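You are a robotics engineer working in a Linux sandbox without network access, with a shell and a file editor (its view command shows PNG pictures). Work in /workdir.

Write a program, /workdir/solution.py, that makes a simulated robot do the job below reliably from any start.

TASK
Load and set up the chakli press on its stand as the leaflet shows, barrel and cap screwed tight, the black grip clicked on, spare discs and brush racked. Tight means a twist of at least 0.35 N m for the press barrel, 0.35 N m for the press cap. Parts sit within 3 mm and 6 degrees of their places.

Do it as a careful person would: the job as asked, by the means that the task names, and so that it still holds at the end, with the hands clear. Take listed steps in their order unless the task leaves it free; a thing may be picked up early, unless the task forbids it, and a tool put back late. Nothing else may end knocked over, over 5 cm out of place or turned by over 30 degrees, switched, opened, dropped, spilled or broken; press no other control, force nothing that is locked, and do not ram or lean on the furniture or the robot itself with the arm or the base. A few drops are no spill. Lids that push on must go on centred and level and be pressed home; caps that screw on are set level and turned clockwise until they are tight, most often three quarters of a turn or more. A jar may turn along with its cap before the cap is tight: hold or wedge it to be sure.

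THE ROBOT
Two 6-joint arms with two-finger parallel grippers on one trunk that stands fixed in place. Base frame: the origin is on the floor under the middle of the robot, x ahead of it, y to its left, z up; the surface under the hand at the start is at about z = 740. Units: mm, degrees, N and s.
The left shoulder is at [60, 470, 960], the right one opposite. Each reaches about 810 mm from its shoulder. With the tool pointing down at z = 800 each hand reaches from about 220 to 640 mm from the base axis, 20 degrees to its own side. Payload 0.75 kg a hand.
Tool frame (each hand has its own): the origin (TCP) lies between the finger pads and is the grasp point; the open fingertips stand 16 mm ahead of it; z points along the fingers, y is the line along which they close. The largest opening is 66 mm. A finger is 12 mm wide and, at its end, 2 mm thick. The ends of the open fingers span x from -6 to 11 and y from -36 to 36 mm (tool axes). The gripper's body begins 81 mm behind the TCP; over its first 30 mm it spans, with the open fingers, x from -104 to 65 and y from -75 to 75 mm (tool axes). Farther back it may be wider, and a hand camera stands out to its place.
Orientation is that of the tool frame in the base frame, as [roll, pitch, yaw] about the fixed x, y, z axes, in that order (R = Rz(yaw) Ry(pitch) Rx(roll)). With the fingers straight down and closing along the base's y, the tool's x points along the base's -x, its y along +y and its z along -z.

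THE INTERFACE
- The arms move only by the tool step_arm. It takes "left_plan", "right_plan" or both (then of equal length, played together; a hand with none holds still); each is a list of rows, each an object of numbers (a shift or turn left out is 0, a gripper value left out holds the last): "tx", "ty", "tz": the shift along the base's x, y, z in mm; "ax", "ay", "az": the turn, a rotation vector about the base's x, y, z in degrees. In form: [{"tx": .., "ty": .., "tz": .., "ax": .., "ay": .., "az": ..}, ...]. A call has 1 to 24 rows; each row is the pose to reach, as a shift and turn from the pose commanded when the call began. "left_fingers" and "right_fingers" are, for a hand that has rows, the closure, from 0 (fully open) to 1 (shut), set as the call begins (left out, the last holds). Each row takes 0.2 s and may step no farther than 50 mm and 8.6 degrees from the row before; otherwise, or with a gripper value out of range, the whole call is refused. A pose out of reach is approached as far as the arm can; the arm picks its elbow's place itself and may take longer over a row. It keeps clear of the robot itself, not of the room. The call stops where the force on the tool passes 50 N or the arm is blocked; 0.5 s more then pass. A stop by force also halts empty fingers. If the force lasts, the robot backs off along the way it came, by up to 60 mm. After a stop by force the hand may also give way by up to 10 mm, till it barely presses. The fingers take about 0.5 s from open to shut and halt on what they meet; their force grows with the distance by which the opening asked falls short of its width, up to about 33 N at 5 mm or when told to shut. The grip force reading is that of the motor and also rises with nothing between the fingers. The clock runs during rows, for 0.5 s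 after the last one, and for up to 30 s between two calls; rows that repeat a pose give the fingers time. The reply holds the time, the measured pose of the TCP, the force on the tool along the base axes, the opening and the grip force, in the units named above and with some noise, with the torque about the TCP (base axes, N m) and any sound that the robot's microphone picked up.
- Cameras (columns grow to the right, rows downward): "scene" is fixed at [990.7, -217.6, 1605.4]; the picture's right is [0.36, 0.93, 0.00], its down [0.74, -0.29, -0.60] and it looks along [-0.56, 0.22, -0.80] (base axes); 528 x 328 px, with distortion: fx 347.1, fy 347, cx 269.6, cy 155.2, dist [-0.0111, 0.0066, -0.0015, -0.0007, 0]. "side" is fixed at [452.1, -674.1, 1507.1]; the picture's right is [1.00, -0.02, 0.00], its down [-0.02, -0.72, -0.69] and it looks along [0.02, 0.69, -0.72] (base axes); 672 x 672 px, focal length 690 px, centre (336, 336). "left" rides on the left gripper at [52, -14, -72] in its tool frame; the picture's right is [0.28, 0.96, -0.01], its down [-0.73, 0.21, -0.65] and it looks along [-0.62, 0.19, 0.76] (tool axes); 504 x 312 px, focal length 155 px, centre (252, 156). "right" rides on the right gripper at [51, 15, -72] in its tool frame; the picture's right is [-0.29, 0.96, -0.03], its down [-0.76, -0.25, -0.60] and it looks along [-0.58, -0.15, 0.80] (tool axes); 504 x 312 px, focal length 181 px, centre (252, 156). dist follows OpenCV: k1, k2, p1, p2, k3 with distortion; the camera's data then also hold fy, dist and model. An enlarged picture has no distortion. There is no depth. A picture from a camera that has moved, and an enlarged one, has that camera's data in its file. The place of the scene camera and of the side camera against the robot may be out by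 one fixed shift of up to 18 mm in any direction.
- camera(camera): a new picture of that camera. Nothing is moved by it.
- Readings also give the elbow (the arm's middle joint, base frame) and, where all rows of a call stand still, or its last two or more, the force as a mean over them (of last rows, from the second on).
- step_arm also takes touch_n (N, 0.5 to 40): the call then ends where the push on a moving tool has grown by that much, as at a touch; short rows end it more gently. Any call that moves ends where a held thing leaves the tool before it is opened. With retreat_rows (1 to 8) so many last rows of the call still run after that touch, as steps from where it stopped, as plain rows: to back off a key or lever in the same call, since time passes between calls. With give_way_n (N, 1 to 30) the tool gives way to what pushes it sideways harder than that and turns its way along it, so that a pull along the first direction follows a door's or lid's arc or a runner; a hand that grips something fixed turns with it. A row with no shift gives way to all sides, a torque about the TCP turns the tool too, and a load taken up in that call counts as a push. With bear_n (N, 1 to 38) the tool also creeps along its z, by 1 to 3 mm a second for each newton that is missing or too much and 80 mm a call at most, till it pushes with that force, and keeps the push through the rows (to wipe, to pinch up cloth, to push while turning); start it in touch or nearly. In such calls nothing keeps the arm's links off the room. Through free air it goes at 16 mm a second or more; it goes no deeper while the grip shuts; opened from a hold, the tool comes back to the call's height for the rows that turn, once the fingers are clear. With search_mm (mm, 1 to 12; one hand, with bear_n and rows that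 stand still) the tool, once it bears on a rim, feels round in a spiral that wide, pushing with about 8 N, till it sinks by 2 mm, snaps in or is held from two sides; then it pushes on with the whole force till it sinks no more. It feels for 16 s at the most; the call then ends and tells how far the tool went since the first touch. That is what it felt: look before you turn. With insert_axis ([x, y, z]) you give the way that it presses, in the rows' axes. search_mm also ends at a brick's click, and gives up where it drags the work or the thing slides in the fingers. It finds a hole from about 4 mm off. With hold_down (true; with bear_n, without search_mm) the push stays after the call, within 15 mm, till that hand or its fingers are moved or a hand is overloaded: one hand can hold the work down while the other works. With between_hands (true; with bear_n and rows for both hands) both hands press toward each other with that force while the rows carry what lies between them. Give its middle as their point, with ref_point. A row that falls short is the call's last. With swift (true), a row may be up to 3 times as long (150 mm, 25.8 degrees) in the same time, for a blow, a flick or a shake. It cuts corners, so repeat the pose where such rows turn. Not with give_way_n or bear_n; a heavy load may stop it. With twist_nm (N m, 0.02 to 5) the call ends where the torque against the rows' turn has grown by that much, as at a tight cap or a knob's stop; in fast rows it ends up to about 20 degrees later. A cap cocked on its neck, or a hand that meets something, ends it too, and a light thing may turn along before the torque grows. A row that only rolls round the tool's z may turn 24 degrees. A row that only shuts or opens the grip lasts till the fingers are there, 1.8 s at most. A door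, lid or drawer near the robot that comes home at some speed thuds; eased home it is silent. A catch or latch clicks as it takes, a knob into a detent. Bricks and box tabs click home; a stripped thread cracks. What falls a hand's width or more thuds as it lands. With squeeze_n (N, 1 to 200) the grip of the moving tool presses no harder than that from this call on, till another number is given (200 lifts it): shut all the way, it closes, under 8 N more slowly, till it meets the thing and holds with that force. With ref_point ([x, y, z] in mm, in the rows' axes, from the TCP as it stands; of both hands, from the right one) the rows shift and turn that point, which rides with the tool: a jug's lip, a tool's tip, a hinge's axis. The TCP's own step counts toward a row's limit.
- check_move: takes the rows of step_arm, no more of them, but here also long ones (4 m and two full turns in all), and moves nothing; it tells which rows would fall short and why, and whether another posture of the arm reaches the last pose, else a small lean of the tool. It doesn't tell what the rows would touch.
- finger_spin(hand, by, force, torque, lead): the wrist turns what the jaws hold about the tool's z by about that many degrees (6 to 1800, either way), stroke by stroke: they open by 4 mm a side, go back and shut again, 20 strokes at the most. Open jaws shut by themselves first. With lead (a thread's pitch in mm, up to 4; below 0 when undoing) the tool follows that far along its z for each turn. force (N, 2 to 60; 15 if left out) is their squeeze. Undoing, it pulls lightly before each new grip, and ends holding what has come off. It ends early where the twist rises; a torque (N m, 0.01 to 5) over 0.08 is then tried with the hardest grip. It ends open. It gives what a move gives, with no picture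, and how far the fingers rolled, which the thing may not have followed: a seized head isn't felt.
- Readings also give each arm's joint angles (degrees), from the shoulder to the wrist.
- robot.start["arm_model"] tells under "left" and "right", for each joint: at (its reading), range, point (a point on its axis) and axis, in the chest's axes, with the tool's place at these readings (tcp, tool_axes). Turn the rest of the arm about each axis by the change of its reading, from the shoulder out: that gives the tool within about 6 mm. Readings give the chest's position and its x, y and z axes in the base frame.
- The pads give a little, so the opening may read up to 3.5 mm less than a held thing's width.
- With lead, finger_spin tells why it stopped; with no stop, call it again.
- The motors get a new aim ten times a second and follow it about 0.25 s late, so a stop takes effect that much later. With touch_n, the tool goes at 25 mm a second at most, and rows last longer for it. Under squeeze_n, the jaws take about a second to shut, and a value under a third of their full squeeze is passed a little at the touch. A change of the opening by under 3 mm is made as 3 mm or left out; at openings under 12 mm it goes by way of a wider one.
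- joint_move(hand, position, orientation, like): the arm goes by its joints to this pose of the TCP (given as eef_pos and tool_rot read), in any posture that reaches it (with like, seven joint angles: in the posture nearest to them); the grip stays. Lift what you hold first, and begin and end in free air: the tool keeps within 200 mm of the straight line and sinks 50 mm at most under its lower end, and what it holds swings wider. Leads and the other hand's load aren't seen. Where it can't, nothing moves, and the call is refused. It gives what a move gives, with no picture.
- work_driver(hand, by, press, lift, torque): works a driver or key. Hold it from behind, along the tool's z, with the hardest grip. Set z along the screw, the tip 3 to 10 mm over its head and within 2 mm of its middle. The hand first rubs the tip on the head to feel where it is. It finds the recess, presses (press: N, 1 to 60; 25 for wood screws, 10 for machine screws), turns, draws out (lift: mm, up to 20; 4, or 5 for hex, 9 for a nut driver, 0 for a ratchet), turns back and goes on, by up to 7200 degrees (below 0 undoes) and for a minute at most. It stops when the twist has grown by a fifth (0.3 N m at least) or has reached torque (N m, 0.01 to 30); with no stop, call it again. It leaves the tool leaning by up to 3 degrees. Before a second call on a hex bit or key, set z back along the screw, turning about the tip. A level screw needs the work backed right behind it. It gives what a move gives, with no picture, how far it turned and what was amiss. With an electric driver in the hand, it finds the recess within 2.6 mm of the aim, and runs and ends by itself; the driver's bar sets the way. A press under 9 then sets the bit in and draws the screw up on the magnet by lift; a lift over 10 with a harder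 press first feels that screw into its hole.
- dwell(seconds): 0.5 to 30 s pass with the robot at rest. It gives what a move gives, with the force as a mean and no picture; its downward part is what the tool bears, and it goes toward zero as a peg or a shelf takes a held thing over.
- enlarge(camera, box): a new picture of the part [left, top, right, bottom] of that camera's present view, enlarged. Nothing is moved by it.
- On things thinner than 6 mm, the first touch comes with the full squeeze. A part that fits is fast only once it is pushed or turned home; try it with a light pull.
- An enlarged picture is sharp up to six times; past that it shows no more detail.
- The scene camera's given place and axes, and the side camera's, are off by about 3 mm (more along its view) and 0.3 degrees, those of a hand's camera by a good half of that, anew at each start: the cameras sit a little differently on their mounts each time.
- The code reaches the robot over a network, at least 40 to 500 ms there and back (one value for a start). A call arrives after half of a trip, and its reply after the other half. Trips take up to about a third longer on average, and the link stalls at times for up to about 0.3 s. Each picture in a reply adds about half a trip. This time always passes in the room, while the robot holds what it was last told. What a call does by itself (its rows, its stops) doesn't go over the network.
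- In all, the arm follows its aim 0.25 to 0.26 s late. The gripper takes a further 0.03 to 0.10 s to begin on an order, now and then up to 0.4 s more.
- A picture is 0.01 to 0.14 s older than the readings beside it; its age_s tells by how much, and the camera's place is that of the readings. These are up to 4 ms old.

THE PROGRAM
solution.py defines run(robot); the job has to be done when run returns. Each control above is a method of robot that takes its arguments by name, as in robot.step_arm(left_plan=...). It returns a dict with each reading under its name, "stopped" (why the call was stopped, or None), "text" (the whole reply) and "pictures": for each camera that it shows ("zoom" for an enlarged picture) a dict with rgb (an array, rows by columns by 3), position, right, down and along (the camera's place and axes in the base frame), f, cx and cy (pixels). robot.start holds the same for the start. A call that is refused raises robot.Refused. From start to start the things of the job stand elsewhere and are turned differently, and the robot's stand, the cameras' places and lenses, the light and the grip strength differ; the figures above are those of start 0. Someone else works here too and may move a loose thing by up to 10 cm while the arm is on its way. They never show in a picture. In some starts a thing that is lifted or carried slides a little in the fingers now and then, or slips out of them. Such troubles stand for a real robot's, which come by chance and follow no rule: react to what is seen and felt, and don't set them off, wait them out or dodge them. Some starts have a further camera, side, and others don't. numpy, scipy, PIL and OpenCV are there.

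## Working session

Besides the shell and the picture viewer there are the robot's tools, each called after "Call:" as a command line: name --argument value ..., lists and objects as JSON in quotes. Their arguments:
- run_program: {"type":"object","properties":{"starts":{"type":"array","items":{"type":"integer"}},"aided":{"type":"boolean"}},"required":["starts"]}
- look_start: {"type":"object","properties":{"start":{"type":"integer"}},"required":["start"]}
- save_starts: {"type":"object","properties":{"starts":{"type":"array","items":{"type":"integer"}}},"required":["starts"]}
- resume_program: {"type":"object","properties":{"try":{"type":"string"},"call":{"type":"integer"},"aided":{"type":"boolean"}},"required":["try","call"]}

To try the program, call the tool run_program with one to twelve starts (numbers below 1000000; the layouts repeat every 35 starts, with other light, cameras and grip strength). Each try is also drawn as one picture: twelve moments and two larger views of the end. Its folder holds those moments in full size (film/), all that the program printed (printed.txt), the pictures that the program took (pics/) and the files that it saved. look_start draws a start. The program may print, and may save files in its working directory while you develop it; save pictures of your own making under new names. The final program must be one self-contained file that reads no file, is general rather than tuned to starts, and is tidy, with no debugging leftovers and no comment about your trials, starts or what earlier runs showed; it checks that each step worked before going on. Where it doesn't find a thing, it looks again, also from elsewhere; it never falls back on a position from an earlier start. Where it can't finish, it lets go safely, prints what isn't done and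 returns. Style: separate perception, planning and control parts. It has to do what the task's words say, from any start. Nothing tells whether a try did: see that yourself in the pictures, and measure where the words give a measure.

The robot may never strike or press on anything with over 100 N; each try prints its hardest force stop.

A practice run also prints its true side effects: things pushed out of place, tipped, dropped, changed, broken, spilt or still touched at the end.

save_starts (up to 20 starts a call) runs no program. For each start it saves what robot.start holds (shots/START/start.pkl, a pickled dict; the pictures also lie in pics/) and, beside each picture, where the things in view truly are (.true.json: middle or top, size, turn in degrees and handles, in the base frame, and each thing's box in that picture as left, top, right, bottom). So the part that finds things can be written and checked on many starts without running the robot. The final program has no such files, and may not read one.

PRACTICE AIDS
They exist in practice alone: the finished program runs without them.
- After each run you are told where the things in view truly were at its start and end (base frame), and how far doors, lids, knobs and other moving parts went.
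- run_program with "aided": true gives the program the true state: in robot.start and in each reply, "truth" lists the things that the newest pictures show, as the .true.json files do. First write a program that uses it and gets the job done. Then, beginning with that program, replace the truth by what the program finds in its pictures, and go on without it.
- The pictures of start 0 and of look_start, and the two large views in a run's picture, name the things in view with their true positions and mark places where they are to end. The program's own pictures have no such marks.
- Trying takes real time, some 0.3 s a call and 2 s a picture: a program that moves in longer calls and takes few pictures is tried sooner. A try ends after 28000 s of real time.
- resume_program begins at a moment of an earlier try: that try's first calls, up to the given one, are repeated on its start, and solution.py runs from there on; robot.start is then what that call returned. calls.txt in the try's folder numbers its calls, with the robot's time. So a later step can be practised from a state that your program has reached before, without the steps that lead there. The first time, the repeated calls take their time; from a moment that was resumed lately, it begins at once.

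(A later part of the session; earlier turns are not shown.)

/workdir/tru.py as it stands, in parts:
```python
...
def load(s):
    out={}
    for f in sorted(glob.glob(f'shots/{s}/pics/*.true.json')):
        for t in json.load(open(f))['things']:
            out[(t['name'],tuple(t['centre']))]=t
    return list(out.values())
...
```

Call:
run_program --starts '[6,20]' --aided true

```text
start 6: the program ran to its end; ended at 150 s after 160 calls; force stops 0; side effects: none; picture: runs/006_start6/film.png
truly, at the start (base frame, mm): press stand middle [453.0, -16.0, 770.0], turned 174.0 degrees; steel press disc middle [429.0, -342.0, 781.0], turned 91.0 degrees; steel press disc middle [459.0, -342.0, 781.0], turned 91.0 degrees; steel press disc middle [489.0, -342.0, 781.0], turned 91.0 degrees; steel press disc middle [520.0, -341.0, 781.0], turned 91.0 degrees; steel press disc middle [550.0, -341.0, 781.0], turned 91.0 degrees; steel press disc middle [580.0, -341.0, 781.0], turned 91.0 degrees; six sided press ring middle [521.0, 161.0, 767.0], turned 144.0 degrees; brass star disc middle [385.0, -252.0, 769.0], turned 84.0 degrees; dough roll middle [335.0, 320.0, 787.0], turned -152.0 degrees; press plunger middle [464.0, 294.0, 803.0], turned -46.0 degrees; steel wing grip middle [352.0, 227.0, 769.0], turned -81.0 degrees; blue disc brush middle [564.0, -247.0, 802.0], turned 120.0 degrees; press barrel middle [591.0, 293.0, 782.0], turned -39.0 degrees; press cap middle [437.0, 157.0, 772.0], turned -143.0 degrees; black palm grip middle [459.0, -225.0, 772.0], turned -83.0 degrees
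truly, at the end (base frame, mm): press stand middle [453.0, -16.0, 770.0], turned 174.0 degrees; steel press disc middle [429.0, -342.0, 781.0], turned 91.0 degrees; steel press disc middle [459.0, -342.0, 781.0], turned 91.0 degrees; steel press disc middle [489.0, -342.0, 781.0], turned 91.0 degrees; steel press disc middle [520.0, -341.0, 781.0], turned 91.0 degrees; steel press disc middle [550.0, -341.0, 781.0], turned 91.0 degrees; steel press disc middle [580.0, -341.0, 781.0], turned 91.0 degrees; six sided press ring middle [521.0, 161.0, 767.0], turned 144.0 degrees; brass star disc middle [385.0, -252.0, 769.0], turned 84.0 degrees; dough roll middle [335.0, 320.0, 787.0], turned -152.0 degrees; press plunger middle [464.0, 294.0, 803.0], turned -46.0 degrees; steel wing grip middle [352.0, 227.0, 769.0], turned -81.0 degrees; blue disc brush middle [564.0, -247.0, 802.0], turned 120.0 degrees; press barrel middle [591.0, 293.0, 782.0], turned -39.0 degrees; press cap middle [437.0, 157.0, 772.0], turned -143.0 degrees; black palm grip middle [459.0, -225.0, 772.0], turned -83.0 degrees
right hand would fall short: row 1 (row 1: the arm is stretched; short by 633.0 mm and 0.0 degrees; no clear posture reaches the last pose from here)
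every row is in reach

start 20: the program ran to its end; ended at 165 s after 159 calls; force stops 0; side effects: none; picture: runs/006_start20/film.png
truly, at the start (base frame, mm): press stand middle [502.0, -1.0, 762.0], turned -101.0 degrees; steel press disc middle [373.0, -282.0, 773.0], turned 84.0 degrees; steel press disc middle [404.0, -285.0, 773.0], turned 84.0 degrees; steel press disc middle [435.0, -288.0, 773.0], turned 84.0 degrees; steel press disc middle [466.0, -292.0, 773.0], turned 84.0 degrees; steel press disc middle [496.0, -295.0, 773.0], turned 84.0 degrees; steel press disc middle [527.0, -298.0, 773.0], turned 84.0 degrees; six sided press ring middle [548.0, 229.0, 759.0], turned -94.0 degrees; brass star disc middle [342.0, -179.0, 761.0], turned -112.0 degrees; dough roll middle [425.0, 324.0, 780.0], turned 88.0 degrees; press plunger middle [500.0, 282.0, 795.0], turned 3.0 degrees; steel wing grip middle [342.0, 274.0, 761.0], turned 75.0 degrees; blue disc brush middle [504.0, -204.0, 794.0], turned 95.0 degrees; press barrel middle [564.0, 405.0, 773.0], turned 49.0 degrees; press cap middle [467.0, 194.0, 764.0], turned -33.0 degrees; black palm grip middle [434.0, -205.0, 764.0], turned -24.0 degrees
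truly, at the end (base frame, mm): press stand middle [502.0, -1.0, 762.0], turned -101.0 degrees; steel press disc middle [373.0, -282.0, 773.0], turned 84.0 degrees; steel press disc middle [404.0, -285.0, 773.0], turned 84.0 degrees; steel press disc middle [435.0, -288.0, 773.0], turned 84.0 degrees; steel press disc middle [466.0, -292.0, 773.0], turned 84.0 degrees; steel press disc middle [496.0, -295.0, 773.0], turned 84.0 degrees; steel press disc middle [527.0, -298.0, 773.0], turned 84.0 degrees; six sided press ring middle [548.0, 229.0, 759.0], turned -94.0 degrees; brass star disc middle [342.0, -179.0, 761.0], turned -112.0 degrees; dough roll middle [425.0, 324.0, 780.0], turned 88.0 degrees; press plunger middle [500.0, 282.0, 795.0], turned 3.0 degrees; steel wing grip middle [342.0, 274.0, 761.0], turned 75.0 degrees; blue disc brush middle [504.0, -204.0, 794.0], turned 95.0 degrees; press barrel middle [564.0, 405.0, 773.0], turned 49.0 degrees; press cap middle [467.0, 194.0, 764.0], turned -33.0 degrees; black palm grip middle [434.0, -205.0, 764.0], turned -24.0 degrees
right hand would fall short: row 1 (row 1: the arm is stretched; short by 634.0 mm and 0.0 degrees; no clear posture reaches the last pose from here)
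every row is in reach
```

View /workdir/v/a.jpg

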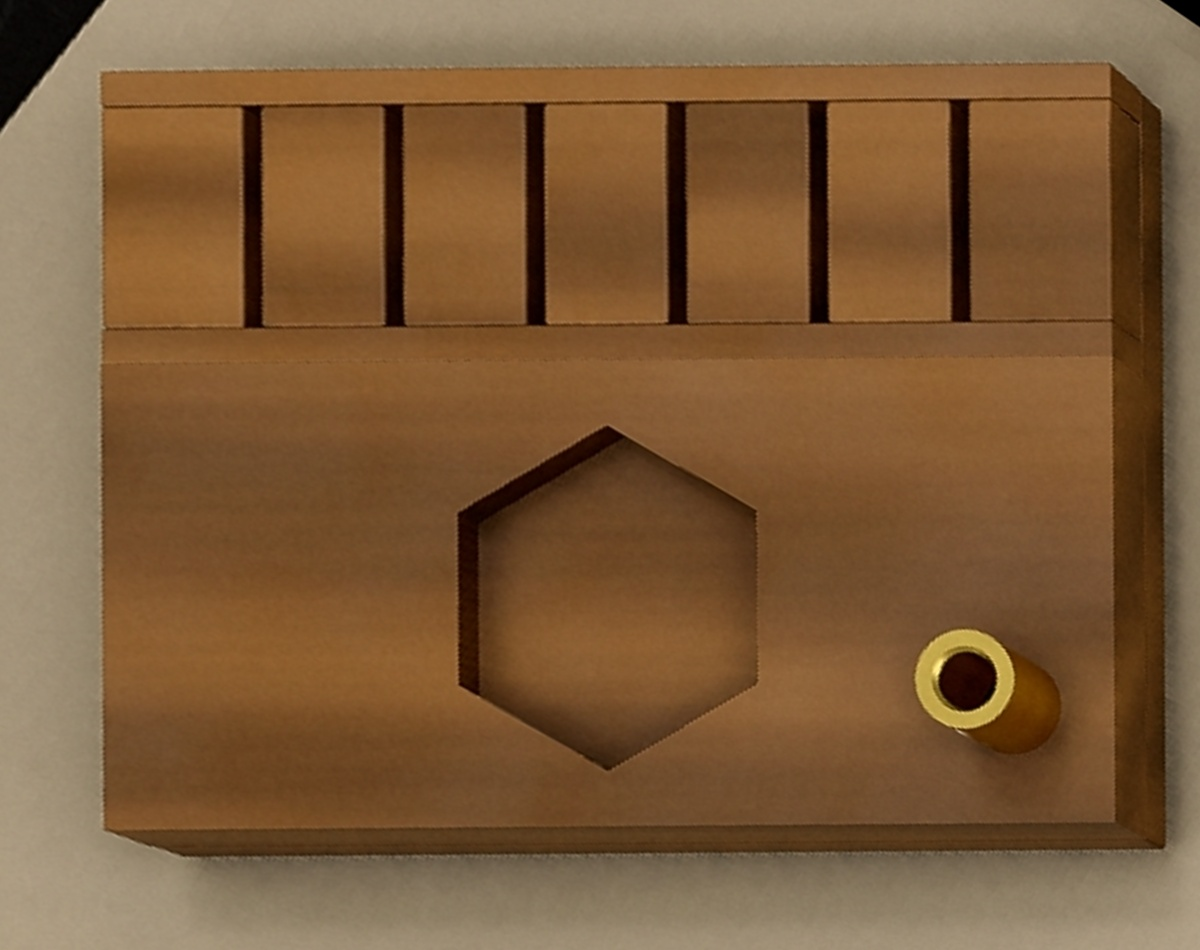

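```bash
cd /workdir; python3 -c "
import pickle,cv2,numpy as np
L=pickle.load(open('runs/006_start20/log.pkl','rb'))
A=[r['pictures']['zoom']['rgb'] for n,k,r in L if r.get('tag') and k['camera']=='side'][1:]
A=[cv2.resize(a,(400,400),interpolation=cv2.INTER_AREA) for a in A]
L6=pickle.load(open('runs/006_start6/log.pkl','rb'))
B=[r['pictures']['zoom']['rgb'] for n,k,r in L6 if r.get('tag') and k['camera']=='side'][1:]
A+=[cv2.resize(a,(400,400),interpolation=cv2.INTER_AREA) for a in B]
cv2.imwrite('v/a.jpg',np.vstack([np.hstack(A[i*5:i*5+5]) for i in range(4)])[...,::-1])
A=[list(r['pictures'].values())[0]['rgb'] for n,k,r in L if r.get('tag') and k['camera'] in('left','right')]
A=[A[i] for i in (3,4,5,7,10,13,16,19,22,25,28,31)]+A[-12:-6]+A[-5:-4]+A[-3:-2]
cv2.imwrite('v/b.jpg',np.vstack([np.hstack(A[i*4:i*4+4]) for i in range(5)])[...,::-1])
"
```

```text
(no output)
```

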